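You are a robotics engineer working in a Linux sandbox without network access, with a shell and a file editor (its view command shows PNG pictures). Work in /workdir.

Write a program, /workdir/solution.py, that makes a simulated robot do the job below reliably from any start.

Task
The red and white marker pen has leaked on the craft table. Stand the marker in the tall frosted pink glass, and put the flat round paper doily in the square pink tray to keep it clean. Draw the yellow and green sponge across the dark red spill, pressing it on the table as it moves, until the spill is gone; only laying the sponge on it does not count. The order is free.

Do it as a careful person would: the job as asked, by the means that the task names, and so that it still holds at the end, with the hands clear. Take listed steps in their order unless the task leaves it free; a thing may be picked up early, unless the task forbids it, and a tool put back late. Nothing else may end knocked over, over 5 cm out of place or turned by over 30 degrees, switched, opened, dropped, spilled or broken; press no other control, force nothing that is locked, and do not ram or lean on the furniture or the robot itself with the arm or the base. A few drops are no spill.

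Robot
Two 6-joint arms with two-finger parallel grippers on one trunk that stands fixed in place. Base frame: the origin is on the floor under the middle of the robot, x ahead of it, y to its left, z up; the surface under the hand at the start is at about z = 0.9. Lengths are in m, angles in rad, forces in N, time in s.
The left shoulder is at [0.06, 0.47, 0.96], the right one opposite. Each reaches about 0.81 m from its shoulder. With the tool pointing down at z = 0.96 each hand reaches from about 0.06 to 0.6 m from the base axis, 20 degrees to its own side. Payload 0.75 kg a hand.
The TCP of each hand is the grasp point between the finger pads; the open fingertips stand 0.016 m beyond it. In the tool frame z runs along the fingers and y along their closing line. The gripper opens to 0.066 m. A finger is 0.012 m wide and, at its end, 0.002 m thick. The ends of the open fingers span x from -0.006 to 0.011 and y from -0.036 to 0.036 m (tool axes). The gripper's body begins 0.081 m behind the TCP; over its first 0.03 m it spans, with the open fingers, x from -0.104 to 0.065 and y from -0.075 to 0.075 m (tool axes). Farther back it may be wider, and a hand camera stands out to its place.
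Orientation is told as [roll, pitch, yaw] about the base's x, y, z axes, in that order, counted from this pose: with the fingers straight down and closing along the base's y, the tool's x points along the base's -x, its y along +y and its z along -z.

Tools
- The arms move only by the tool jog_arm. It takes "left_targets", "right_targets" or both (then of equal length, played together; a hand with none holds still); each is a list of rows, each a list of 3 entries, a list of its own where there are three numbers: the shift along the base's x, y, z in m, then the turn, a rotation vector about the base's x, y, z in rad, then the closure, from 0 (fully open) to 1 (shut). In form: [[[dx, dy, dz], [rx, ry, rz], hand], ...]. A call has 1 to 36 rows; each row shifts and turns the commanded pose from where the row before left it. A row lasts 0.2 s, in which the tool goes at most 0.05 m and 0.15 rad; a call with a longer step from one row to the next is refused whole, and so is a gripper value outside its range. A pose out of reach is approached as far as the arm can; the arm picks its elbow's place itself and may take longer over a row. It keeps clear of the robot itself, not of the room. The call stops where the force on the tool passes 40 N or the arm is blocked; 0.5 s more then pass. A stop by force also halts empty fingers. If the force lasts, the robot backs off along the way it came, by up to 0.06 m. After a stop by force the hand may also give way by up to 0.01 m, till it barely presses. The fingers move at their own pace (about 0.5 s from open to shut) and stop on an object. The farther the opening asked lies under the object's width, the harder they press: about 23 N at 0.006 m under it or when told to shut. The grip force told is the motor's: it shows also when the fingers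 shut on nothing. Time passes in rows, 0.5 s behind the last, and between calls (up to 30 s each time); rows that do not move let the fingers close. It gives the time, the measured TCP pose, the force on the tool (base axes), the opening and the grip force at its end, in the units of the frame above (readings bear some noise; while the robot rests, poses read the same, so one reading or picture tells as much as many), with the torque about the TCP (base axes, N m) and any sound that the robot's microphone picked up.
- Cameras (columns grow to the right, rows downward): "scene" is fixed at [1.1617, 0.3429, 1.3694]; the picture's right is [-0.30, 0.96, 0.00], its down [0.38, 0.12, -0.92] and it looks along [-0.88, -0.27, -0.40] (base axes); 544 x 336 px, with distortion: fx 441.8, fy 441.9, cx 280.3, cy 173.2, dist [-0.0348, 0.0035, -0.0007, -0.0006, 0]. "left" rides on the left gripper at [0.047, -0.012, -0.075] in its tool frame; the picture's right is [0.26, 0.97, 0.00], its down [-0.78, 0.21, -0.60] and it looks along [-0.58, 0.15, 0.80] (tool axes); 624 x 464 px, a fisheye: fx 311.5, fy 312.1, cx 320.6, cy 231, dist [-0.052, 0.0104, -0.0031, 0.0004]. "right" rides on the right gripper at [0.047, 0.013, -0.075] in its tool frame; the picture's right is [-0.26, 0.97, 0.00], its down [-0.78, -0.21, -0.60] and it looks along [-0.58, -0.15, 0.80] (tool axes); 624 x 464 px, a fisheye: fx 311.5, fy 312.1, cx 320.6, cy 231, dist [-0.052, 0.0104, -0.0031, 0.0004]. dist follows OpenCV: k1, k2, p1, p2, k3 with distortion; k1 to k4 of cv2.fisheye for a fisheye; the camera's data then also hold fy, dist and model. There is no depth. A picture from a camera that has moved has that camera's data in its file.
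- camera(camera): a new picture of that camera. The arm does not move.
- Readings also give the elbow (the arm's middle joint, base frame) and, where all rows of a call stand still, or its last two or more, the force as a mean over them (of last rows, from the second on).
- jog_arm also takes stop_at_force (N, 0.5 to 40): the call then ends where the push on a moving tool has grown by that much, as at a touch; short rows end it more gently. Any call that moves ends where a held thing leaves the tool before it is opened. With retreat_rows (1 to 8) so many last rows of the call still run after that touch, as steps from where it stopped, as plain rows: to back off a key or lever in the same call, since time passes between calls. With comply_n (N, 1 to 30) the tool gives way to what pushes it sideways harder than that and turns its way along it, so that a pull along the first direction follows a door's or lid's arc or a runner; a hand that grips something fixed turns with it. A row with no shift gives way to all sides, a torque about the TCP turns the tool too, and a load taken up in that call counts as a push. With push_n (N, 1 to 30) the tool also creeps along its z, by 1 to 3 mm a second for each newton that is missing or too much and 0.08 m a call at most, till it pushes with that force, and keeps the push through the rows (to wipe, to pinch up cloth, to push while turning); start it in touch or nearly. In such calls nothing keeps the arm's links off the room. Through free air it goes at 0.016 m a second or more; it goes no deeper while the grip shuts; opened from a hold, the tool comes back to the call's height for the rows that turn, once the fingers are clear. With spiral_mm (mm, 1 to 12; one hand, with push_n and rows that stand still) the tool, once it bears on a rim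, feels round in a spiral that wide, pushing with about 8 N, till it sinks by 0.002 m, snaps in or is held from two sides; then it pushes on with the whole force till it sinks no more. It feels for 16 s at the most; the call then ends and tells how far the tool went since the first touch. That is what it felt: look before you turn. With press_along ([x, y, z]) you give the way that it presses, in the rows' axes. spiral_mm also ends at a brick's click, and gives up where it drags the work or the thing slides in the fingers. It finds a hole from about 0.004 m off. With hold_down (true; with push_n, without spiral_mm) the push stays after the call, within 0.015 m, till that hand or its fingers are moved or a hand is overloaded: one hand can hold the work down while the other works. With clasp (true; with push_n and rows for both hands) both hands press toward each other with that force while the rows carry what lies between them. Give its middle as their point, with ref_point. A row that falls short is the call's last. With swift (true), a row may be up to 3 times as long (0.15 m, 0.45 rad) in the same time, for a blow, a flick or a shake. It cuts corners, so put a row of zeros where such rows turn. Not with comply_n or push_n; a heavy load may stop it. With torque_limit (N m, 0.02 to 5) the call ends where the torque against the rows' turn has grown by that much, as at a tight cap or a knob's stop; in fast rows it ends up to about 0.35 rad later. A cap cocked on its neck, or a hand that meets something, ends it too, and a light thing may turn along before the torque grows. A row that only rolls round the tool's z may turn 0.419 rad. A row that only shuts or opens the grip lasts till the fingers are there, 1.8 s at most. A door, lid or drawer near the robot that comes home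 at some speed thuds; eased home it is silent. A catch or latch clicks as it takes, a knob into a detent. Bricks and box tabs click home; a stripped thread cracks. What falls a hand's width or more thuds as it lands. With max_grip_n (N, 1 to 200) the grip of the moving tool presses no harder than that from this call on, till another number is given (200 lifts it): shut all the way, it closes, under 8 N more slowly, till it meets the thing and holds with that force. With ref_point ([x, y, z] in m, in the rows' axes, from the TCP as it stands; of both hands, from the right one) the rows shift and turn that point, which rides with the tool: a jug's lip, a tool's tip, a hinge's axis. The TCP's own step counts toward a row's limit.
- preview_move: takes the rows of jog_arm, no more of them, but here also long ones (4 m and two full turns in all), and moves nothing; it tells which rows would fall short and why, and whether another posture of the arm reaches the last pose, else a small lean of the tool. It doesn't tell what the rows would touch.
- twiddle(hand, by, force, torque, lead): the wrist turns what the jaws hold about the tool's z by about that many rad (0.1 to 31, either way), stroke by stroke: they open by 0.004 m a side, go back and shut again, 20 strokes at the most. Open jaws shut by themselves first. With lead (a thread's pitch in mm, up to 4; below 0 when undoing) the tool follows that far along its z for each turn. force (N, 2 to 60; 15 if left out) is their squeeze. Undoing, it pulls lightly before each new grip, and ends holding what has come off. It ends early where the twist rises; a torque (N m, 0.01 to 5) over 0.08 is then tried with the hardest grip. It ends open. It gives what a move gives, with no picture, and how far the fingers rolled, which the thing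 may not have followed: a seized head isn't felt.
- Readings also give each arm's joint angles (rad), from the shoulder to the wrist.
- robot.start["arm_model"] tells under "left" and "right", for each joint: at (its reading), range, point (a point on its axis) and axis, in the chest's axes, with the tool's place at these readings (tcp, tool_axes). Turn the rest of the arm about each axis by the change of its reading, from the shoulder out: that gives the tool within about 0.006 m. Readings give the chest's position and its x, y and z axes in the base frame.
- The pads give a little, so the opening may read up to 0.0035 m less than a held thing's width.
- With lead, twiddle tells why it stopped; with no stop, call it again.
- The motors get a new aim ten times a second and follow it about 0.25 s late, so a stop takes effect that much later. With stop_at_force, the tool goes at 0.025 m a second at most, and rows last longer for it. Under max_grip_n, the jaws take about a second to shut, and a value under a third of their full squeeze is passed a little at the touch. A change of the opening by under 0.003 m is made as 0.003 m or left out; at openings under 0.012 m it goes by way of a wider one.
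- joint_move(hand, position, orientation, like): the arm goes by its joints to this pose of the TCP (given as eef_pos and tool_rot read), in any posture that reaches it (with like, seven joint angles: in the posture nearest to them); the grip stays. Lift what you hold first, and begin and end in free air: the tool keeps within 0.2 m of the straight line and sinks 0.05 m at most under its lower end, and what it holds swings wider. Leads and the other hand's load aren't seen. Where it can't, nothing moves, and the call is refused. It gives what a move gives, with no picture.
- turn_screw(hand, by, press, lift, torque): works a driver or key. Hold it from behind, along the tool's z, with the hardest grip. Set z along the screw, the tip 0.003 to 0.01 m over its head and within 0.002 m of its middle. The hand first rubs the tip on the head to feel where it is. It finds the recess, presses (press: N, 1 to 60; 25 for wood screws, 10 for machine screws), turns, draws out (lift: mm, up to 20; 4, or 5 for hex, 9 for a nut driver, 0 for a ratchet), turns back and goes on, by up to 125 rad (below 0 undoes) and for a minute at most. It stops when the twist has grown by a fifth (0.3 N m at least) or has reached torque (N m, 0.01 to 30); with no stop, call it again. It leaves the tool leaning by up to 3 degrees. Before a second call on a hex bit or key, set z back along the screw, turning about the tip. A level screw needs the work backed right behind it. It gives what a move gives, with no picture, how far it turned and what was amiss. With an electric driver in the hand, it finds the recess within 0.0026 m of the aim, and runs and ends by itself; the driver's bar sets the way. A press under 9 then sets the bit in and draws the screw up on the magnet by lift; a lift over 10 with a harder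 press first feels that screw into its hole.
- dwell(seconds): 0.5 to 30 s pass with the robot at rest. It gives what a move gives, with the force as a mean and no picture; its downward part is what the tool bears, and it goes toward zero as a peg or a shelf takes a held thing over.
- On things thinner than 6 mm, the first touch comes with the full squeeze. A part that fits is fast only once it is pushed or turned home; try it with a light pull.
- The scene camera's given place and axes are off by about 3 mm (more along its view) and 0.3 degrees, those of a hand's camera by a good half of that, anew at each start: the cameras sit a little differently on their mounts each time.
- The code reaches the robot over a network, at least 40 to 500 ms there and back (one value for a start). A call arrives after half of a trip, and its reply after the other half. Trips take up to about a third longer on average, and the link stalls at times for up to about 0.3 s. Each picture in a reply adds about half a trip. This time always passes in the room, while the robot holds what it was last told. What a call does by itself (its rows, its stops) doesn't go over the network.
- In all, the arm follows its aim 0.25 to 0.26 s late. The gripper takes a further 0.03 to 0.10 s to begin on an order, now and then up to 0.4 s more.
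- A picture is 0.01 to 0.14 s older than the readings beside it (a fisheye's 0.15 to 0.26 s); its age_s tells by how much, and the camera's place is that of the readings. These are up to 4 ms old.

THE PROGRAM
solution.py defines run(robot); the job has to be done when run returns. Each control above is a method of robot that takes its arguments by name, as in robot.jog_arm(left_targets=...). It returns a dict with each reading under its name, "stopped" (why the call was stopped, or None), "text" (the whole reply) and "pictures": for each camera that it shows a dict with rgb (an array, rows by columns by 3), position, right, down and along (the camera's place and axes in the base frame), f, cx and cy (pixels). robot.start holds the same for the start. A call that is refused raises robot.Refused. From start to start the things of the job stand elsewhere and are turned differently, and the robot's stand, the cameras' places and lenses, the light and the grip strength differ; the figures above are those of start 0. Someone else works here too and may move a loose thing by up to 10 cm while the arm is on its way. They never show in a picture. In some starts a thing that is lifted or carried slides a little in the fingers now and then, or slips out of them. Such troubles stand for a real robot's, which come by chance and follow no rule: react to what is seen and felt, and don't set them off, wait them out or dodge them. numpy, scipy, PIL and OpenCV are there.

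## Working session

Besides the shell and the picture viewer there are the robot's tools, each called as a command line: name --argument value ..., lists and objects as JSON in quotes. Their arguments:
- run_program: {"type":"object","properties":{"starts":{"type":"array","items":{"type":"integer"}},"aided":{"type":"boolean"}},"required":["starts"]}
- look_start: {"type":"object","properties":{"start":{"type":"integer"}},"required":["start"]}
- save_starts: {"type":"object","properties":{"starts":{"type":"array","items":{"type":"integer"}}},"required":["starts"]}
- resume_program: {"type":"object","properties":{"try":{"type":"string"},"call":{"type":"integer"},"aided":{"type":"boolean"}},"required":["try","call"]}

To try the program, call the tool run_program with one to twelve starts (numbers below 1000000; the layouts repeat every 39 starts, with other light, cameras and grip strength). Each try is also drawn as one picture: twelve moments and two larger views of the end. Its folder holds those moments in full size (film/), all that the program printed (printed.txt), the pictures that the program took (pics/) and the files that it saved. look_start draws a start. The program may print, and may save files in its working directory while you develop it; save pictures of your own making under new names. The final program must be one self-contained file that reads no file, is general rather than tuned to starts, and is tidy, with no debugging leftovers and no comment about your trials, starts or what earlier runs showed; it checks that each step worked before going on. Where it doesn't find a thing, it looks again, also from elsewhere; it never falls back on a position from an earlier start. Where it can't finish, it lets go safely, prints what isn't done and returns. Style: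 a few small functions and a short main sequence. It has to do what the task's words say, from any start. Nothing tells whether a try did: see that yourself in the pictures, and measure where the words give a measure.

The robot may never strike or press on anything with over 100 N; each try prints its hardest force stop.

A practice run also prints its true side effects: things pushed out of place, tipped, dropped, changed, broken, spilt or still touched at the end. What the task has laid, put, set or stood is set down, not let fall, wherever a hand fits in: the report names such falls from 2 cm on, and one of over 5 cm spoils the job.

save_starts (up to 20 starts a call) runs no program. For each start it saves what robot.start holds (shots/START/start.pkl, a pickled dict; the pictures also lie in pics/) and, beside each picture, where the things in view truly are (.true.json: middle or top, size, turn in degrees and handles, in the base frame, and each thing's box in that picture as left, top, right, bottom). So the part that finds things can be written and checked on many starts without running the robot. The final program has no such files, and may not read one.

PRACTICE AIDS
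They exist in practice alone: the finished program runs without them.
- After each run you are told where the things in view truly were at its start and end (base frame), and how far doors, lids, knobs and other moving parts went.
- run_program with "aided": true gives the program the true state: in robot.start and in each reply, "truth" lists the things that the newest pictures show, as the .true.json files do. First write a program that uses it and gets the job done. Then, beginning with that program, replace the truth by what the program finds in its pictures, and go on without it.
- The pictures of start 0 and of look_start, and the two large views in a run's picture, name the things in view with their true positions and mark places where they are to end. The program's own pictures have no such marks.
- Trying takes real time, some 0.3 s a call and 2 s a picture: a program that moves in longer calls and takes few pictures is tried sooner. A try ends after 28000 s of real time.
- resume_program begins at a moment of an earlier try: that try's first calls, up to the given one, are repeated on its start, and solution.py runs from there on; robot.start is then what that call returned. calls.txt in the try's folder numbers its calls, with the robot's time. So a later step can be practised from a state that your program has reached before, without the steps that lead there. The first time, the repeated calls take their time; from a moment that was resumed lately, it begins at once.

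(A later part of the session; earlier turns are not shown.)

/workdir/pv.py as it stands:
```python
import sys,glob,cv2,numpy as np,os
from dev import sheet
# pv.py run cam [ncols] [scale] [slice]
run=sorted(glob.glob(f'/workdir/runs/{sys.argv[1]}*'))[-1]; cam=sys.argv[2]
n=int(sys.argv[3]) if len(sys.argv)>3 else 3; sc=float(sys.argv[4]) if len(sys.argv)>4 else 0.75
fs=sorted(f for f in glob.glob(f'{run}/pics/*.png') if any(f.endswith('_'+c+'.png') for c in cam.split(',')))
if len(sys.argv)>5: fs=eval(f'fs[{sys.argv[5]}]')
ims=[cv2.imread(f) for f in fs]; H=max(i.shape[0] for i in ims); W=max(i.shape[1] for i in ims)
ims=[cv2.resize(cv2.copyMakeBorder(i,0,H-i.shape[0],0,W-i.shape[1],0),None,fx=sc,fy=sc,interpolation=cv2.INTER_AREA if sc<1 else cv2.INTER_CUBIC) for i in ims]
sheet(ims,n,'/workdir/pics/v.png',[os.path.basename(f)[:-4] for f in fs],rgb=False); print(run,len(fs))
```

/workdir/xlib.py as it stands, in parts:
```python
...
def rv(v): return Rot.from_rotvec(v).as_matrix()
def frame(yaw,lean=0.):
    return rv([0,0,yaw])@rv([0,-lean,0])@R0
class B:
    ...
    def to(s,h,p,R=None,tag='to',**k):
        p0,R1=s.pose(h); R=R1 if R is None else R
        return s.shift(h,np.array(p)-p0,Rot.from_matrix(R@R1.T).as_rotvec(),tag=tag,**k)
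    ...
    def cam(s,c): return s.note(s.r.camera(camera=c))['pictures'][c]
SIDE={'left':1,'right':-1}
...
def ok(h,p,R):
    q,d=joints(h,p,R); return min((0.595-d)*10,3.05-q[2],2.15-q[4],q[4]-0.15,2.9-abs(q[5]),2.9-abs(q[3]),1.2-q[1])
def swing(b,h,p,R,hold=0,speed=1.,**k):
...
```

```bash
cd /workdir; head -42 runs/010_start0/printed.txt | cut -c1-190; python3 pv.py 010_start0 right 4 0.7 3:17
```

```text
swing      t=1.9 [0.4795, -0.2234, 1.0385] [0.0, -0.344, -0.012] F [-14.0, -10.2, -4.4] w 0.053 0.1 
to         t=3.9 [0.4864, -0.2198, 0.9645] [0.011, -0.363, -0.019] F [2.3, 3.1, 6.4] w 0.053 0.1 
to         t=6.6 [0.4851, -0.2222, 0.923] [-0.002, -0.356, -0.014] F [4.8, 5.2, 15.7] w 0.0522 0.0 
grip       t=8.4 [0.4847, -0.2206, 0.9214] [0.003, -0.356, -0.016] F [5.3, 7.4, 13.2] w 0.0157 23.3 
{'name': 'marker pen', 'centre': [0.539, -0.228, 0.91], 'size': [0.135, 0.02, 0.018], 'yaw': 1.0, 'tilt': 4, 'foot_top_z': [0.9, 0.92]}
shift      t=11.8 [0.4876, -0.2216, 1.1645] [-0.009, -0.342, -0.025] F [-19.3, -15.2, -18.3] w 0.0157 23.6 
{'name': 'marker pen', 'centre': [0.538, -0.232, 1.147], 'size': [0.135, 0.02, 0.018], 'yaw': -4.0, 'tilt': 7, 'foot_top_z': [1.132, 1.162]}
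[ 0.24  0.38  0.52  0.42  0.21  0.01 -0.18 -0.36 -0.53 -0.68 -0.74 -0.68 -0.53 -0.36 -0.18  0.01  0.21  0.42  0.52  0.38  0.24]
(array([ 1.1156, -0.3632,  2.569 , -1.3396,  1.2876, -0.9867]), np.float64(0.22717465581251337))
swing      t=18.2 [0.2635, -0.3423, 1.1787] [0.045, 1.197, 2.82] F [4.1, 8.7, 4.9] w 0.0157 23.3 
to         t=20.3 [0.3188, -0.3649, 1.1639] [0.002, 1.219, 2.789] F [1.5, 10.2, 6.2] w 0.0157 23.1 
to         t=21.7 [0.3192, -0.3653, 1.164] [0.005, 1.218, 2.791] F [-1.9, 3.2, -0.2] w 0.0157 22.7 
{'name': 'marker pen', 'centre': [0.346, -0.377, 1.121], 'size': [0.135, 0.02, 0.018], 'yaw': -32.0, 'tilt': 98, 'foot_top_z': [1.053, 1.189]}
to         t=24.9 [0.3197, -0.3654, 1.1199] [-0.03, 1.224, 2.754] F [0.4, 1.3, 5.3] w 0.0157 22.5 
{'name': 'marker pen', 'centre': [0.348, -0.375, 1.079], 'size': [0.135, 0.02, 0.018], 'yaw': -26.0, 'tilt': 99, 'foot_top_z': [1.011, 1.147]} [0.32, -0.364, 0.958]
to         t=27.5 [0.3201, -0.3639, 1.075] [-0.028, 1.22, 2.765] F [-2.0, 1.4, 7.5] w 0.0157 23.1 
{'name': 'marker pen', 'centre': [0.351, -0.371, 1.036], 'size': [0.135, 0.02, 0.018], 'yaw': -25.0, 'tilt': 99, 'foot_top_z': [0.968, 1.104]} [0.32, -0.364, 0.958]
to         t=30.1 [0.3207, -0.3633, 1.0404] [0.008, 1.224, 2.792] F [0.2, 1.5, 7.0] w 0.0157 22.5 
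{'name': 'marker pen', 'centre': [0.353, -0.37, 1.003], 'size': [0.135, 0.02, 0.018], 'yaw': -28.0, 'tilt': 100, 'foot_top_z': [0.934, 1.071]} [0.318, -0.364, 0.958]
grip       t=32.6 [0.3206, -0.3631, 1.0396] [0.018, 1.223, 2.803] F [-0.9, 0.5, 5.8] w 0.0326 0.1 
shift      t=34.0 [0.287, -0.3508, 1.067] [0.11, 1.225, 2.894] F [3.8, -0.1, -9.4] w 0.0326 0.1 
shift      t=35.7 [0.2865, -0.3478, 1.1484] [0.108, 1.227, 2.894] F [1.4, 0.5, -8.3] w 0.0326 0.1 
{'name': 'marker pen', 'centre': [0.429, -0.342, 0.908], 'size': [0.135, 0.02, 0.018], 'yaw': -154.0, 'tilt': 54, 'foot_top_z': [0.894, 0.922]}
swing      t=41.5 [0.3338, -0.1583, 1.1153] [-0.009, -0.278, 0.723] F [-10.2, -12.0, -10.5] w 0.0658 0.0 
to         t=43.4 [0.3387, -0.1497, 1.0226] [0.007, -0.313, 0.723] F [2.2, 2.1, 6.4] w 0.0658 0.1 
to         t=45.4 [0.3367, -0.1517, 0.9623] [0.002, -0.304, 0.735] F [1.9, 1.3, 8.1] w 0.0658 0.0 
to         t=46.8 [0.3364, -0.1528, 0.9595] [0.0, -0.299, 0.745] F [-1.9, -0.2, 2.3] w 0.0658 0.0 
to         t=49.3 [0.3386, -0.1506, 0.9368] [0.011, -0.319, 0.735] F [1.2, 4.8, 15.5] w 0.0659 0.5 
grip       t=51.5 [0.3374, -0.1501, 0.9363] [0.011, -0.321, 0.735] F [0.4, 5.2, 15.3] w 0.0467 1.7 
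grip       t=53.8 [0.3373, -0.1494, 0.9379] [0.012, -0.326, 0.728] F [-2.2, 0.2, 3.4] w 0.0374 3.3 stopped in row 2 (right hand): the held thing left the tool; the commanded pose is now the 
{'name': 'sponge', 'centre': [0.338, -0.153, 0.916], 'corners': [[0.324, -0.206, 0.908], [0.392, -0.146, 0.905], [0.35, -0.1, 0.904], [0.284, -0.159, 0.907]], 'top_z': 0.936}
shift      t=56.3 [0.3378, -0.1494, 0.9846] [0.004, -0.295, 0.728] F [-0.1, -1.6, -1.3] w 0.036 0.0 stopped in row 5 (right hand): the held thing left the tool; the commanded pose is now the
{'name': 'sponge', 'centre': [0.346, -0.163, 0.916], 'corners': [[0.332, -0.216, 0.903], [0.4, -0.156, 0.929], [0.36, -0.111, 0.903], [0.293, -0.171, 0.903]], 'top_z': 0.932}
swing      t=59.4 [0.4624, -0.0487, 0.9735] [0.002, -0.298, 0.668] F [-18.5, -18.5, -6.1] w 0.036 0.1 
to         t=60.9 [0.4672, -0.0469, 0.9423] [0.003, -0.311, 0.668] F [3.1, 4.2, 5.7] w 0.036 0.0 
shift      t=62.1 [0.4681, -0.0465, 0.9373] [0.005, -0.312, 0.667] F [3.5, 4.5, 5.8] w 0.036 0.1 
shift      t=63.4 [0.4678, -0.0471, 0.9321] [0.003, -0.311, 0.667] F [3.7, 5.2, 6.5] w 0.036 0.0 
shift      t=64.6 [0.468, -0.0467, 0.9275] [0.005, -0.312, 0.667] F [3.7, 3.6, 6.8] w 0.036 0.1 
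shift      t=65.9 [0.4682, -0.0465, 0.9257] [0.006, -0.316, 0.667] F [7.5, 9.6, 15.2] w 0.0357 0.1 
shift      t=68.9 [0.558, -0.1617, 0.9253] [0.019, -0.319, 0.675] F [-22.8, -7.0, 0.2] w 0.037 2.4 
{'name': 'sponge', 'centre': [0.346, -0.163, 0.916], 'corners': [[0.332, -0.216, 0.903], [0.4, -0.156, 0.929], [0.36, -0.111, 0.903], [0.293, -0.171, 0.903]], 'top_z': 0.932}
shift      t=72.8 [0.4787, -0.0593, 0.9259] [-0.014, -0.319, 0.658] F [-11.8, -20.1, 2.0] w 0.0347 0.0 
/workdir/runs/010_start0 14
```

View /workdir/pics/v.png

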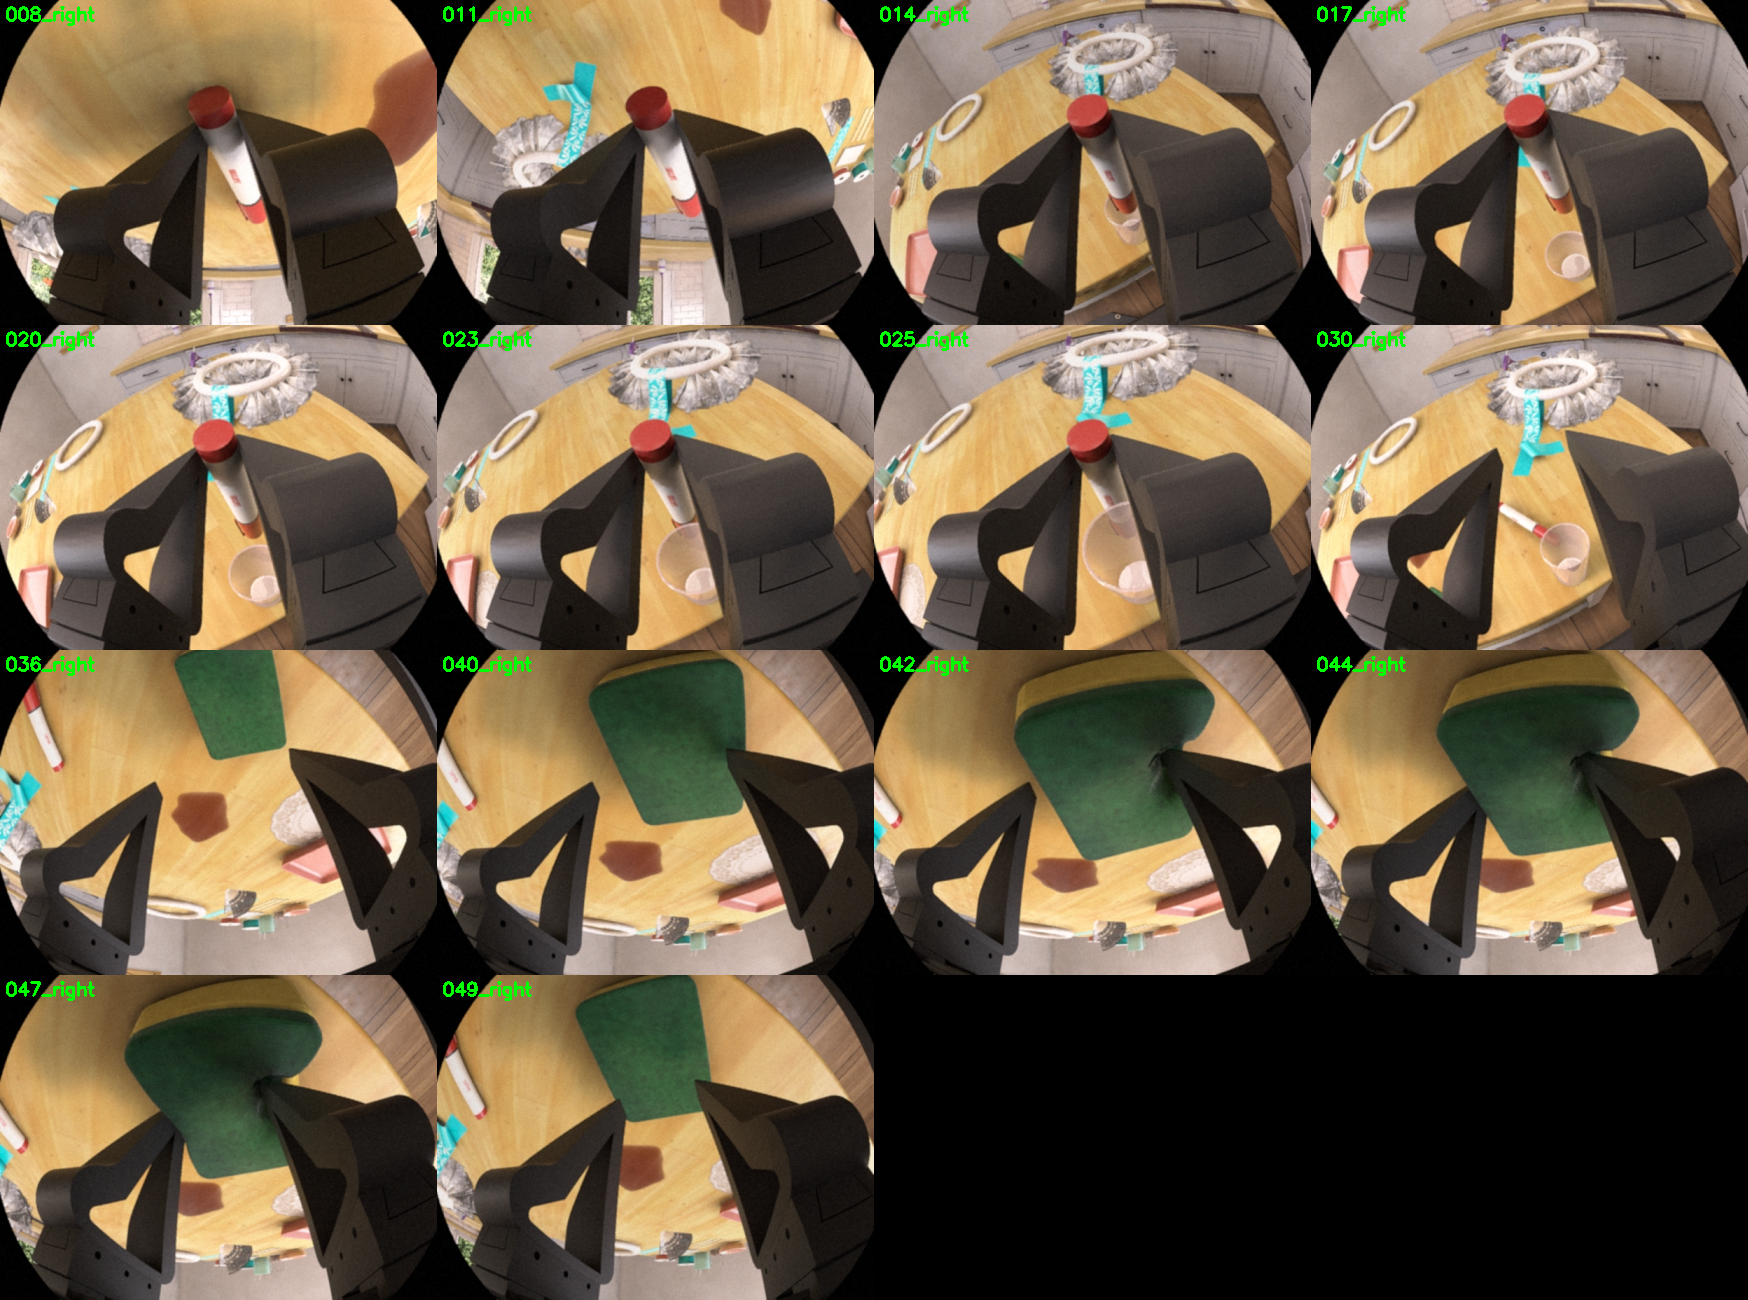

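```bash
cd /workdir; cat > x1.py <<'E'
def run(robot):
    b=B(robot); rng=np.random.default_rng(1)
    b.to('left',[0.28,0.45,1.18]); b.to('right',[0.28,-0.42,1.2])
    for h in ('right','left'):
        s=SIDE[h]; n=0
        while n<18:
            p=np.array([rng.uniform(0.25,0.5),s*rng.uniform(-0.05,0.42),rng.uniform(1.1,1.2)])
            if s*p[1]<0.15: p[2]-=0.08
            rad=np.arctan2(p[1]-0.47*s,p[0]-0.06)
            if n<12: R=frame(rad+rng.uniform(-1.6,1.6),rng.uniform(-0.5,0.4))
            elif h=='right': R=frame(rad+rng.choice([-1,1])*rng.uniform(1.8,2.8),-1.2); p[2]=1.2
            else: R=frame(rng.uniform(-0.4,0),rng.uniform(0.8,1.3))@rv([0,0,np.pi/2]); p[0]-=0.08
            if ok(h,p,R)<0.15: continue
            swing(b,h,p,R,hold=3); b.cam(h); n+=1
        swing(b,h,np.array([0.28,0.45*s,1.2]),frame(0))
E
cat xlib.py x1.py > solution.py
```

```text
(no output)
```

run_program --starts '[0,1,22,12]'

```text
start 0: the program ran to its end; ended at 175 s after 79 calls; force stops 0; side effects: none; picture: runs/011_start0/film.png
truly, at the start (base frame, m): marker pen middle [0.539, -0.223, 0.909], turned -1.0 degrees; pink tumbler top [0.32, -0.364, 0.909], turned -69.0 degrees; flat paper doily middle [0.43, 0.049, 0.9], its own corners [[0.479, 0.118, 0.9], [0.36, 0.098, 0.9], [0.38, -0.02, 0.9], [0.499, 0.0, 0.9]], 100% lying open; doily tray middle [0.484, 0.179, 0.911], turned 76.0 degrees; sponge middle [0.337, -0.153, 0.916]; frosted glass middle [0.32, -0.364, 0.958], turned -69.0 degrees; hanging ribbon middle [0.632, -0.457, 0.921], its own corners [[0.531, -0.392, 0.9], [0.554, -0.362, 0.9], [0.582, -0.497, 0.9], [0.546, -0.488, 0.9]], 54% lying open
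truly, at the end (base frame, m): marker pen middle [0.539, -0.223, 0.909], turned -1.0 degrees; pink tumbler top [0.32, -0.364, 0.909], turned -69.0 degrees; flat paper doily middle [0.43, 0.049, 0.9], its own corners [[0.479, 0.118, 0.9], [0.36, 0.098, 0.9], [0.38, -0.02, 0.9], [0.499, 0.0, 0.9]], 100% lying open; doily tray middle [0.484, 0.179, 0.911], turned 76.0 degrees; sponge middle [0.337, -0.153, 0.916]; frosted glass middle [0.32, -0.364, 0.958], turned -69.0 degrees
.2056] [-0.016, 1.216, -1.459] F [-11.4, 3.9, -8.9] w 0.0659 0.1 
swing      t=85.6 [0.4509, -0.2372, 1.1911] [-0.519, 0.773, 2.12] F [11.6, 13.6, 9.2] w 0.0659 0.1 
swing      t=88.0 [0.4684, -0.2278, 1.1913] [0.104, 1.178, 3.056] F [9.5, 13.5, 6.1] w 0.0659 0.1 
swing      t=96.5 [0.3621, -0.3027, 1.2044] [0.5, 0.752, -0.871] F [14.4, 0.3, 9.5] w 0.0659 0.0 
swing      t=99.1 [0.3428, -0.3141, 1.2075] [-0.129, 1.213, -1.763] F [12.8, -1.1, 7.2] w 0.0659 0.1 
swing      t=104.0 [0.2818, -0.4492, 1.204] [0.017, 0.026, 0.011] F [11.7, -0.3, 10.1] w 0.0659 0.0 
swing      t=108.6 [0.3201, 0.3199, 1.1288] [-0.005, -0.377, -1.877] F [0.4, 0.8, 6.6] w 0.0659 0.1 
swing      t=110.8 [0.2962, 0.2657, 1.1519] [-0.012, -0.354, -1.806] F [-9.5, 7.8, -9.6] w 0.0659 0.0 
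swing      t=115.5 [0.2907, 0.1898, 1.1146] [0.019, 0.253, -0.195] F [-11.1, 13.0, -11.1] w 0.0659 0.1 
swing      t=119.1 [0.3661, 0.3965, 1.1854] [0.03, -0.085, 0.711] F [0.9, -1.6, -7.1] w 0.0659 0.0 
swing      t=124.3 [0.4577, 0.3945, 1.1117] [-0.042, 0.152, -1.4] F [-18.9, 4.3, -12.1] w 0.0659 0.1 
swing      t=127.6 [0.2782, 0.2281, 1.118] [-0.012, 0.258, -1.604] F [9.6, -11.8, 5.0] w 0.0659 0.1 
swing      t=130.6 [0.2669, 0.0569, 1.0726] [0.027, -0.311, -1.222] F [1.8, -2.1, 7.5] w 0.0659 0.1 
swing      t=134.1 [0.3384, 0.36, 1.1324] [-0.046, -0.335, -1.696] F [-0.4, -0.8, -9.8] w 0.0659 0.0 
swing      t=139.5 [0.402, 0.2409, 1.1089] [0.052, -0.199, 0.381] F [-13.6, 12.3, -8.5] w 0.0659 0.1 
swing      t=142.8 [0.2734, 0.4001, 1.1661] [0.005, 0.176, 1.124] F [11.6, -3.0, 8.4] w 0.0659 0.1 
swing      t=147.5 [0.3822, 0.1877, 1.1396] [-0.017, -0.353, -0.468] F [-10.6, 11.1, -9.2] w 0.0659 0.0 
swing      t=150.4 [0.3711, 0.3399, 1.1036] [-0.009, 0.003, -0.762] F [14.4, -6.3, 4.7] w 0.0659 0.1 
swing      t=155.0 [0.3227, 0.0693, 1.0686] [1.126, -0.007, -1.609] F [0.0, -1.6, 6.3] w 0.0659 0.1 
swing      t=157.7 [0.3121, -0.0181, 1.0185] [0.862, 0.012, -1.89] F [-6.3, 18.0, -2.8] w 0.0659 0.1 
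swing      t=160.2 [0.416, -0.0502, 1.055] [1.113, 0.0, -1.953] F [-8.4, 18.3, -1.8] w 0.0659 0.1 
swing      t=163.2 [0.1821, -0.0207, 1.0161] [1.089, 0.024, -1.868] F [-1.6, -19.1, -2.4] w 0.0659 0.1 
swing      t=166.2 [0.3731, 0.0737, 1.0468] [1.164, -0.004, -1.635] F [1.9, -11.8, -4.0] w 0.0659 0.0 
swing      t=169.9 [0.2002, 0.3284, 1.1986] [1.138, -0.012, -1.902] F [2.9, -5.3, -7.4] w 0.0659 0.0 
swing      t=174.7 [0.2801, 0.4558, 1.204] [0.009, -0.005, 0.01] F [-9.1, 0.5, -15.9] w 0.0659 0.1

start 1: the program ran to its end; ended at 160 s after 79 calls; force stops 0; side effects: none; picture: runs/011_start1/film.png
truly, at the start (base frame, m): marker pen middle [0.465, -0.261, 0.909], turned 141.0 degrees; pink tumbler top [0.329, -0.421, 0.909], turned 96.0 degrees; flat paper doily middle [0.43, 0.05, 0.9], its own corners [[0.479, 0.119, 0.9], [0.36, 0.099, 0.9], [0.381, -0.02, 0.9], [0.5, 0.001, 0.9]], 100% lying open; doily tray middle [0.451, 0.305, 0.911], turned -70.0 degrees; sponge middle [0.343, -0.069, 0.916]; frosted glass middle [0.329, -0.421, 0.958], turned 96.0 degrees
truly, at the end (base frame, m): marker pen middle [0.465, -0.261, 0.909], turned 141.0 degrees; pink tumbler top [0.329, -0.421, 0.909], turned 96.0 degrees; flat paper doily middle [0.43, 0.05, 0.9], its own corners [[0.479, 0.119, 0.9], [0.36, 0.099, 0.9], [0.381, -0.02, 0.9], [0.5, 0.001, 0.9]], 100% lying open; doily tray middle [0.451, 0.305, 0.911], turned -70.0 degrees; sponge middle [0.343, -0.069, 0.916]; frosted glass middle [0.329, -0.421, 0.958], turned 96.0 degrees
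wing      t=71.8 [0.3158, -0.3026, 1.2053] [-0.01, 1.212, -1.447] F [-10.2, 1.5, -7.1] w 0.066 0.1 
swing      t=79.8 [0.4502, -0.2356, 1.1904] [-0.517, 0.777, 2.122] F [12.9, 14.9, 10.4] w 0.066 0.2 
swing      t=82.1 [0.4682, -0.228, 1.1906] [0.11, 1.178, 3.053] F [8.8, 11.7, 5.3] w 0.066 0.1 
swing      t=90.1 [0.3627, -0.302, 1.2044] [0.494, 0.75, -0.871] F [14.6, 1.6, 9.7] w 0.066 0.1 
swing      t=92.6 [0.3429, -0.3141, 1.2069] [-0.14, 1.21, -1.761] F [13.1, -2.2, 7.1] w 0.066 0.0 
swing      t=97.0 [0.2818, -0.4502, 1.2037] [0.019, 0.03, 0.014] F [13.8, 0.5, 11.2] w 0.066 0.2 
swing      t=101.5 [0.3221, 0.32, 1.1292] [-0.001, -0.373, -1.883] F [1.1, 1.3, 7.4] w 0.066 0.2 
swing      t=103.3 [0.2977, 0.2664, 1.149] [-0.028, -0.361, -1.798] F [-3.9, 3.2, -8.3] w 0.066 0.1 
swing      t=107.5 [0.2875, 0.1893, 1.1172] [0.03, 0.253, -0.197] F [-12.1, 13.7, -12.4] w 0.066 0.0 
swing      t=110.6 [0.3666, 0.3969, 1.1877] [0.03, -0.082, 0.709] F [0.2, -1.1, -7.2] w 0.066 0.2 
swing      t=115.4 [0.4567, 0.3946, 1.1105] [-0.047, 0.152, -1.4] F [-18.4, 5.2, -12.1] w 0.066 0.0 
swing      t=118.3 [0.2772, 0.2267, 1.1193] [-0.009, 0.259, -1.605] F [7.9, -10.2, 3.9] w 0.066 0.1 
swing      t=120.9 [0.2681, 0.0578, 1.0708] [0.023, -0.305, -1.22] F [0.1, 1.4, 4.8] w 0.066 0.0 
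swing      t=124.0 [0.3369, 0.3601, 1.1337] [-0.038, -0.346, -1.7] F [-2.4, -0.2, -9.7] w 0.066 0.0 
swing      t=129.1 [0.4037, 0.2401, 1.1083] [0.047, -0.199, 0.386] F [-13.2, 11.4, -11.1] w 0.066 0.1 
swing      t=131.9 [0.2725, 0.4011, 1.1663] [0.002, 0.176, 1.12] F [9.7, -2.8, 7.9] w 0.066 0.1 
swing      t=136.2 [0.3814, 0.1866, 1.1398] [-0.011, -0.351, -0.467] F [-8.2, 9.3, -7.0] w 0.066 0.2 
swing      t=138.7 [0.3705, 0.3394, 1.1025] [-0.012, -0.005, -0.759] F [14.4, -6.2, 6.4] w 0.066 0.1 
swing      t=142.9 [0.3223, 0.0711, 1.0682] [1.121, -0.002, -1.604] F [-0.3, -2.5, 6.2] w 0.066 0.0 
swing      t=145.2 [0.314, -0.0179, 1.0187] [0.866, 0.018, -1.89] F [-5.2, 16.7, -2.8] w 0.066 0.1 
swing      t=147.2 [0.416, -0.05, 1.0535] [1.112, -0.007, -1.948] F [-8.9, 18.7, -2.4] w 0.066 0.1 
swing      t=149.9 [0.1833, -0.0214, 1.0204] [1.091, 0.023, -1.872] F [-0.1, -17.1, -1.1] w 0.066 0.0 
swing      t=152.5 [0.3703, 0.0753, 1.0489] [1.166, -0.007, -1.639] F [3.7, -15.4, -1.3] w 0.066 0.0 
swing      t=155.8 [0.2021, 0.3308, 1.195] [1.135, -0.011, -1.899] F [-5.1, -0.6, -7.0] w 0.066 0.0 
swing      t=160.2 [0.2789, 0.4508, 1.2031] [0.01, 0.0, 0.005] F [-9.6, 0.2, -14.7] w 0.066 0.1

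start 22: the program ran to its end; ended at 171 s after 79 calls; force stops 0; side effects: none; picture: runs/011_start22/film.png
truly, at the start (base frame, m): marker pen middle [0.5, -0.227, 0.909], turned 42.0 degrees; pink tumbler top [0.39, -0.337, 0.909], turned -123.0 degrees; flat paper doily middle [0.43, 0.05, 0.9], its own corners [[0.479, 0.119, 0.9], [0.36, 0.099, 0.9], [0.381, -0.02, 0.9], [0.5, 0.001, 0.9]], 100% lying open; doily tray middle [0.395, 0.335, 0.911], turned -8.0 degrees; sponge middle [0.303, -0.229, 0.916]; frosted glass middle [0.39, -0.337, 0.958], turned -123.0 degrees
truly, at the end (base frame, m): marker pen middle [0.5, -0.227, 0.909], turned 42.0 degrees; pink tumbler top [0.39, -0.337, 0.909], turned -123.0 degrees; flat paper doily middle [0.43, 0.05, 0.9], its own corners [[0.479, 0.119, 0.9], [0.36, 0.099, 0.9], [0.381, -0.02, 0.9], [0.5, 0.001, 0.9]], 100% lying open; doily tray middle [0.395, 0.335, 0.911], turned -8.0 degrees; sponge middle [0.303, -0.229, 0.916]; frosted glass middle [0.39, -0.337, 0.958], turned -123.0 degrees
.2047] [-0.01, 1.213, -1.45] F [-11.6, 2.6, -9.2] w 0.0661 0.0 
swing      t=84.6 [0.4492, -0.2345, 1.1905] [-0.522, 0.782, 2.12] F [12.2, 13.9, 10.3] w 0.0661 0.1 
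swing      t=86.9 [0.4665, -0.2277, 1.1902] [0.101, 1.182, 3.049] F [11.2, 14.4, 7.5] w 0.0661 0.0 
swing      t=95.2 [0.3607, -0.3015, 1.2042] [0.492, 0.749, -0.876] F [15.0, 0.7, 11.1] w 0.0661 0.0 
swing      t=97.8 [0.3419, -0.3138, 1.2073] [-0.115, 1.213, -1.747] F [13.8, -1.4, 6.8] w 0.0661 0.0 
swing      t=102.5 [0.2818, -0.4487, 1.2032] [0.01, 0.029, 0.011] F [10.9, 0.4, 11.2] w 0.0661 0.1 
swing      t=107.0 [0.3196, 0.3194, 1.1277] [-0.005, -0.368, -1.883] F [-0.4, 2.1, 4.7] w 0.0661 0.1 
swing      t=109.2 [0.2961, 0.2662, 1.1506] [-0.019, -0.36, -1.801] F [-4.8, 4.6, -7.0] w 0.0661 0.1 
swing      t=113.7 [0.2907, 0.1897, 1.1173] [0.028, 0.253, -0.192] F [-9.4, 9.9, -7.8] w 0.0661 0.0 
swing      t=117.0 [0.3684, 0.3953, 1.1872] [0.031, -0.085, 0.707] F [1.2, -1.3, -6.3] w 0.0661 0.0 
swing      t=122.1 [0.4557, 0.3951, 1.1089] [-0.045, 0.152, -1.4] F [-17.7, 3.4, -11.1] w 0.0661 0.0 
swing      t=125.2 [0.2765, 0.2297, 1.1198] [-0.014, 0.26, -1.607] F [0.3, 1.3, -6.7] w 0.0661 0.1 
swing      t=128.1 [0.2676, 0.055, 1.072] [0.023, -0.309, -1.213] F [1.1, 0.1, 5.9] w 0.0661 0.0 
swing      t=131.6 [0.3389, 0.3611, 1.1294] [-0.037, -0.337, -1.697] F [0.6, -1.9, -7.7] w 0.0661 0.1 
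swing      t=136.7 [0.4046, 0.2419, 1.1123] [0.045, -0.201, 0.377] F [-10.9, 10.6, -7.7] w 0.0661 0.0 
swing      t=139.8 [0.2722, 0.4012, 1.1641] [0.007, 0.173, 1.119] F [10.6, -3.1, 7.3] w 0.0661 0.1 
swing      t=144.3 [0.3837, 0.1861, 1.1424] [-0.016, -0.347, -0.463] F [-10.3, 10.5, -8.6] w 0.0661 0.0 
swing      t=147.0 [0.3712, 0.3399, 1.0997] [-0.014, 0.002, -0.763] F [13.3, -6.1, 5.3] w 0.0661 0.0 
swing      t=151.5 [0.3212, 0.071, 1.0683] [1.126, -0.003, -1.615] F [0.7, -2.0, 4.5] w 0.0661 0.0 
swing      t=154.0 [0.3128, -0.0183, 1.0207] [0.865, 0.005, -1.887] F [-6.0, 14.8, -2.2] w 0.0661 0.2 
swing      t=156.3 [0.4157, -0.0503, 1.0554] [1.113, 0.002, -1.951] F [-7.6, 17.3, -0.8] w 0.0661 0.0 
swing      t=159.2 [0.1836, -0.0227, 1.0159] [1.087, 0.03, -1.866] F [-0.7, -17.1, -1.7] w 0.0661 0.0 
swing      t=162.2 [0.3718, 0.0764, 1.0488] [1.164, -0.009, -1.637] F [2.1, -14.4, -1.8] w 0.0661 0.0 
swing      t=165.7 [0.1993, 0.3304, 1.1993] [1.134, -0.017, -1.907] F [2.5, -6.3, -2.7] w 0.0661 0.1 
swing      t=170.5 [0.282, 0.4507, 1.2018] [0.016, 0.0, 0.011] F [-9.1, -0.1, -12.2] w 0.0661 0.0

start 12: the program ran to its end; ended at 164 s after 79 calls; force stops 0; side effects: none; picture: runs/011_start12/film.png
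truly, at the start (base frame, m): marker pen middle [0.344, -0.135, 0.909], turned -148.0 degrees; pink tumbler top [0.426, -0.305, 0.909], turned 67.0 degrees; flat paper doily middle [0.43, 0.05, 0.9], its own corners [[0.479, 0.119, 0.9], [0.36, 0.099, 0.9], [0.381, -0.02, 0.9], [0.5, 0.001, 0.9]], 100% lying open; doily tray middle [0.422, 0.36, 0.911], turned 74.0 degrees; sponge middle [0.317, -0.021, 0.916]; frosted glass middle [0.426, -0.305, 0.958], turned 67.0 degrees
truly, at the end (base frame, m): marker pen middle [0.344, -0.135, 0.909], turned -148.0 degrees; pink tumbler top [0.426, -0.305, 0.909], turned 67.0 degrees; flat paper doily middle [0.43, 0.05, 0.9], its own corners [[0.479, 0.119, 0.9], [0.36, 0.099, 0.9], [0.381, -0.02, 0.9], [0.5, 0.001, 0.9]], 100% lying open; doily tray middle [0.422, 0.36, 0.911], turned 74.0 degrees; sponge middle [0.317, -0.021, 0.916]; frosted glass middle [0.426, -0.305, 0.958], turned 67.0 degrees
 t=73.4 [0.3148, -0.305, 1.2072] [0.002, 1.222, -1.443] F [-10.4, 3.5, -7.6] w 0.066 0.1 
swing      t=81.5 [0.4519, -0.239, 1.1858] [-0.52, 0.77, 2.117] F [12.9, 14.9, 9.5] w 0.066 0.1 
swing      t=83.8 [0.4699, -0.2309, 1.1853] [0.101, 1.176, 3.049] F [9.1, 13.0, 6.4] w 0.066 0.0 
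swing      t=91.9 [0.3607, -0.3002, 1.2012] [0.487, 0.756, -0.883] F [14.9, 0.5, 9.6] w 0.066 0.0 
swing      t=94.4 [0.3416, -0.3117, 1.2054] [-0.15, 1.211, -1.777] F [13.1, -1.3, 6.6] w 0.066 0.2 
swing      t=98.9 [0.281, -0.4499, 1.2031] [0.017, 0.026, 0.012] F [12.5, 0.1, 10.6] w 0.066 0.1 
swing      t=103.4 [0.3205, 0.3178, 1.1263] [-0.003, -0.372, -1.88] F [1.7, -0.6, 7.0] w 0.066 0.0 
swing      t=105.3 [0.2966, 0.2678, 1.1507] [-0.017, -0.358, -1.803] F [-8.1, 6.0, -8.1] w 0.066 0.1 
swing      t=109.7 [0.291, 0.1877, 1.1169] [0.017, 0.255, -0.197] F [-11.4, 13.8, -11.7] w 0.066 0.1 
swing      t=112.8 [0.3657, 0.397, 1.185] [0.035, -0.088, 0.712] F [0.4, -0.7, -7.2] w 0.066 0.1 
swing      t=117.7 [0.4549, 0.394, 1.1109] [-0.047, 0.154, -1.403] F [-14.6, 3.5, -7.1] w 0.066 0.1 
swing      t=120.9 [0.28, 0.2272, 1.1201] [-0.011, 0.258, -1.602] F [7.1, -8.1, 1.9] w 0.066 0.0 
swing      t=123.6 [0.2679, 0.0563, 1.0696] [0.026, -0.309, -1.216] F [0.9, -1.3, 5.7] w 0.066 0.1 
swing      t=126.9 [0.3349, 0.3623, 1.1318] [-0.042, -0.335, -1.702] F [-0.6, -2.0, -8.0] w 0.066 0.0 
swing      t=132.0 [0.405, 0.2409, 1.1107] [0.051, -0.201, 0.382] F [-13.2, 11.0, -9.7] w 0.066 0.0 
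swing      t=135.0 [0.2725, 0.4012, 1.1669] [0.004, 0.173, 1.124] F [10.6, -2.2, 10.1] w 0.066 0.0 
swing      t=139.4 [0.3824, 0.1865, 1.1386] [-0.012, -0.349, -0.469] F [-10.3, 10.4, -9.0] w 0.066 0.0 
swing      t=141.9 [0.3723, 0.3366, 1.1046] [-0.014, -0.003, -0.766] F [14.0, -7.1, 6.2] w 0.066 0.0 
swing      t=146.2 [0.3202, 0.0738, 1.067] [1.12, -0.005, -1.604] F [0.4, -1.5, 5.1] w 0.066 0.0 
swing      t=148.6 [0.3129, -0.0199, 1.0194] [0.871, 0.004, -1.888] F [-5.3, 16.3, -3.0] w 0.066 0.1 
swing      t=150.7 [0.4168, -0.0486, 1.0545] [1.11, -0.001, -1.953] F [-8.0, 17.7, -2.4] w 0.066 0.0 
swing      t=153.5 [0.1843, -0.0215, 1.0199] [1.094, 0.028, -1.866] F [-0.1, -13.4, -0.2] w 0.066 0.0 
swing      t=156.3 [0.3698, 0.0749, 1.046] [1.168, -0.002, -1.641] F [2.5, -11.4, -4.0] w 0.066 0.0 
swing      t=159.6 [0.2016, 0.3265, 1.1969] [1.126, -0.009, -1.897] F [3.1, -4.4, -7.5] w 0.066 0.3 
swing      t=164.2 [0.2793, 0.4554, 1.203] [0.012, -0.005, 0.017] F [-8.5, 0.0, -14.2] w 0.066 0.0
```

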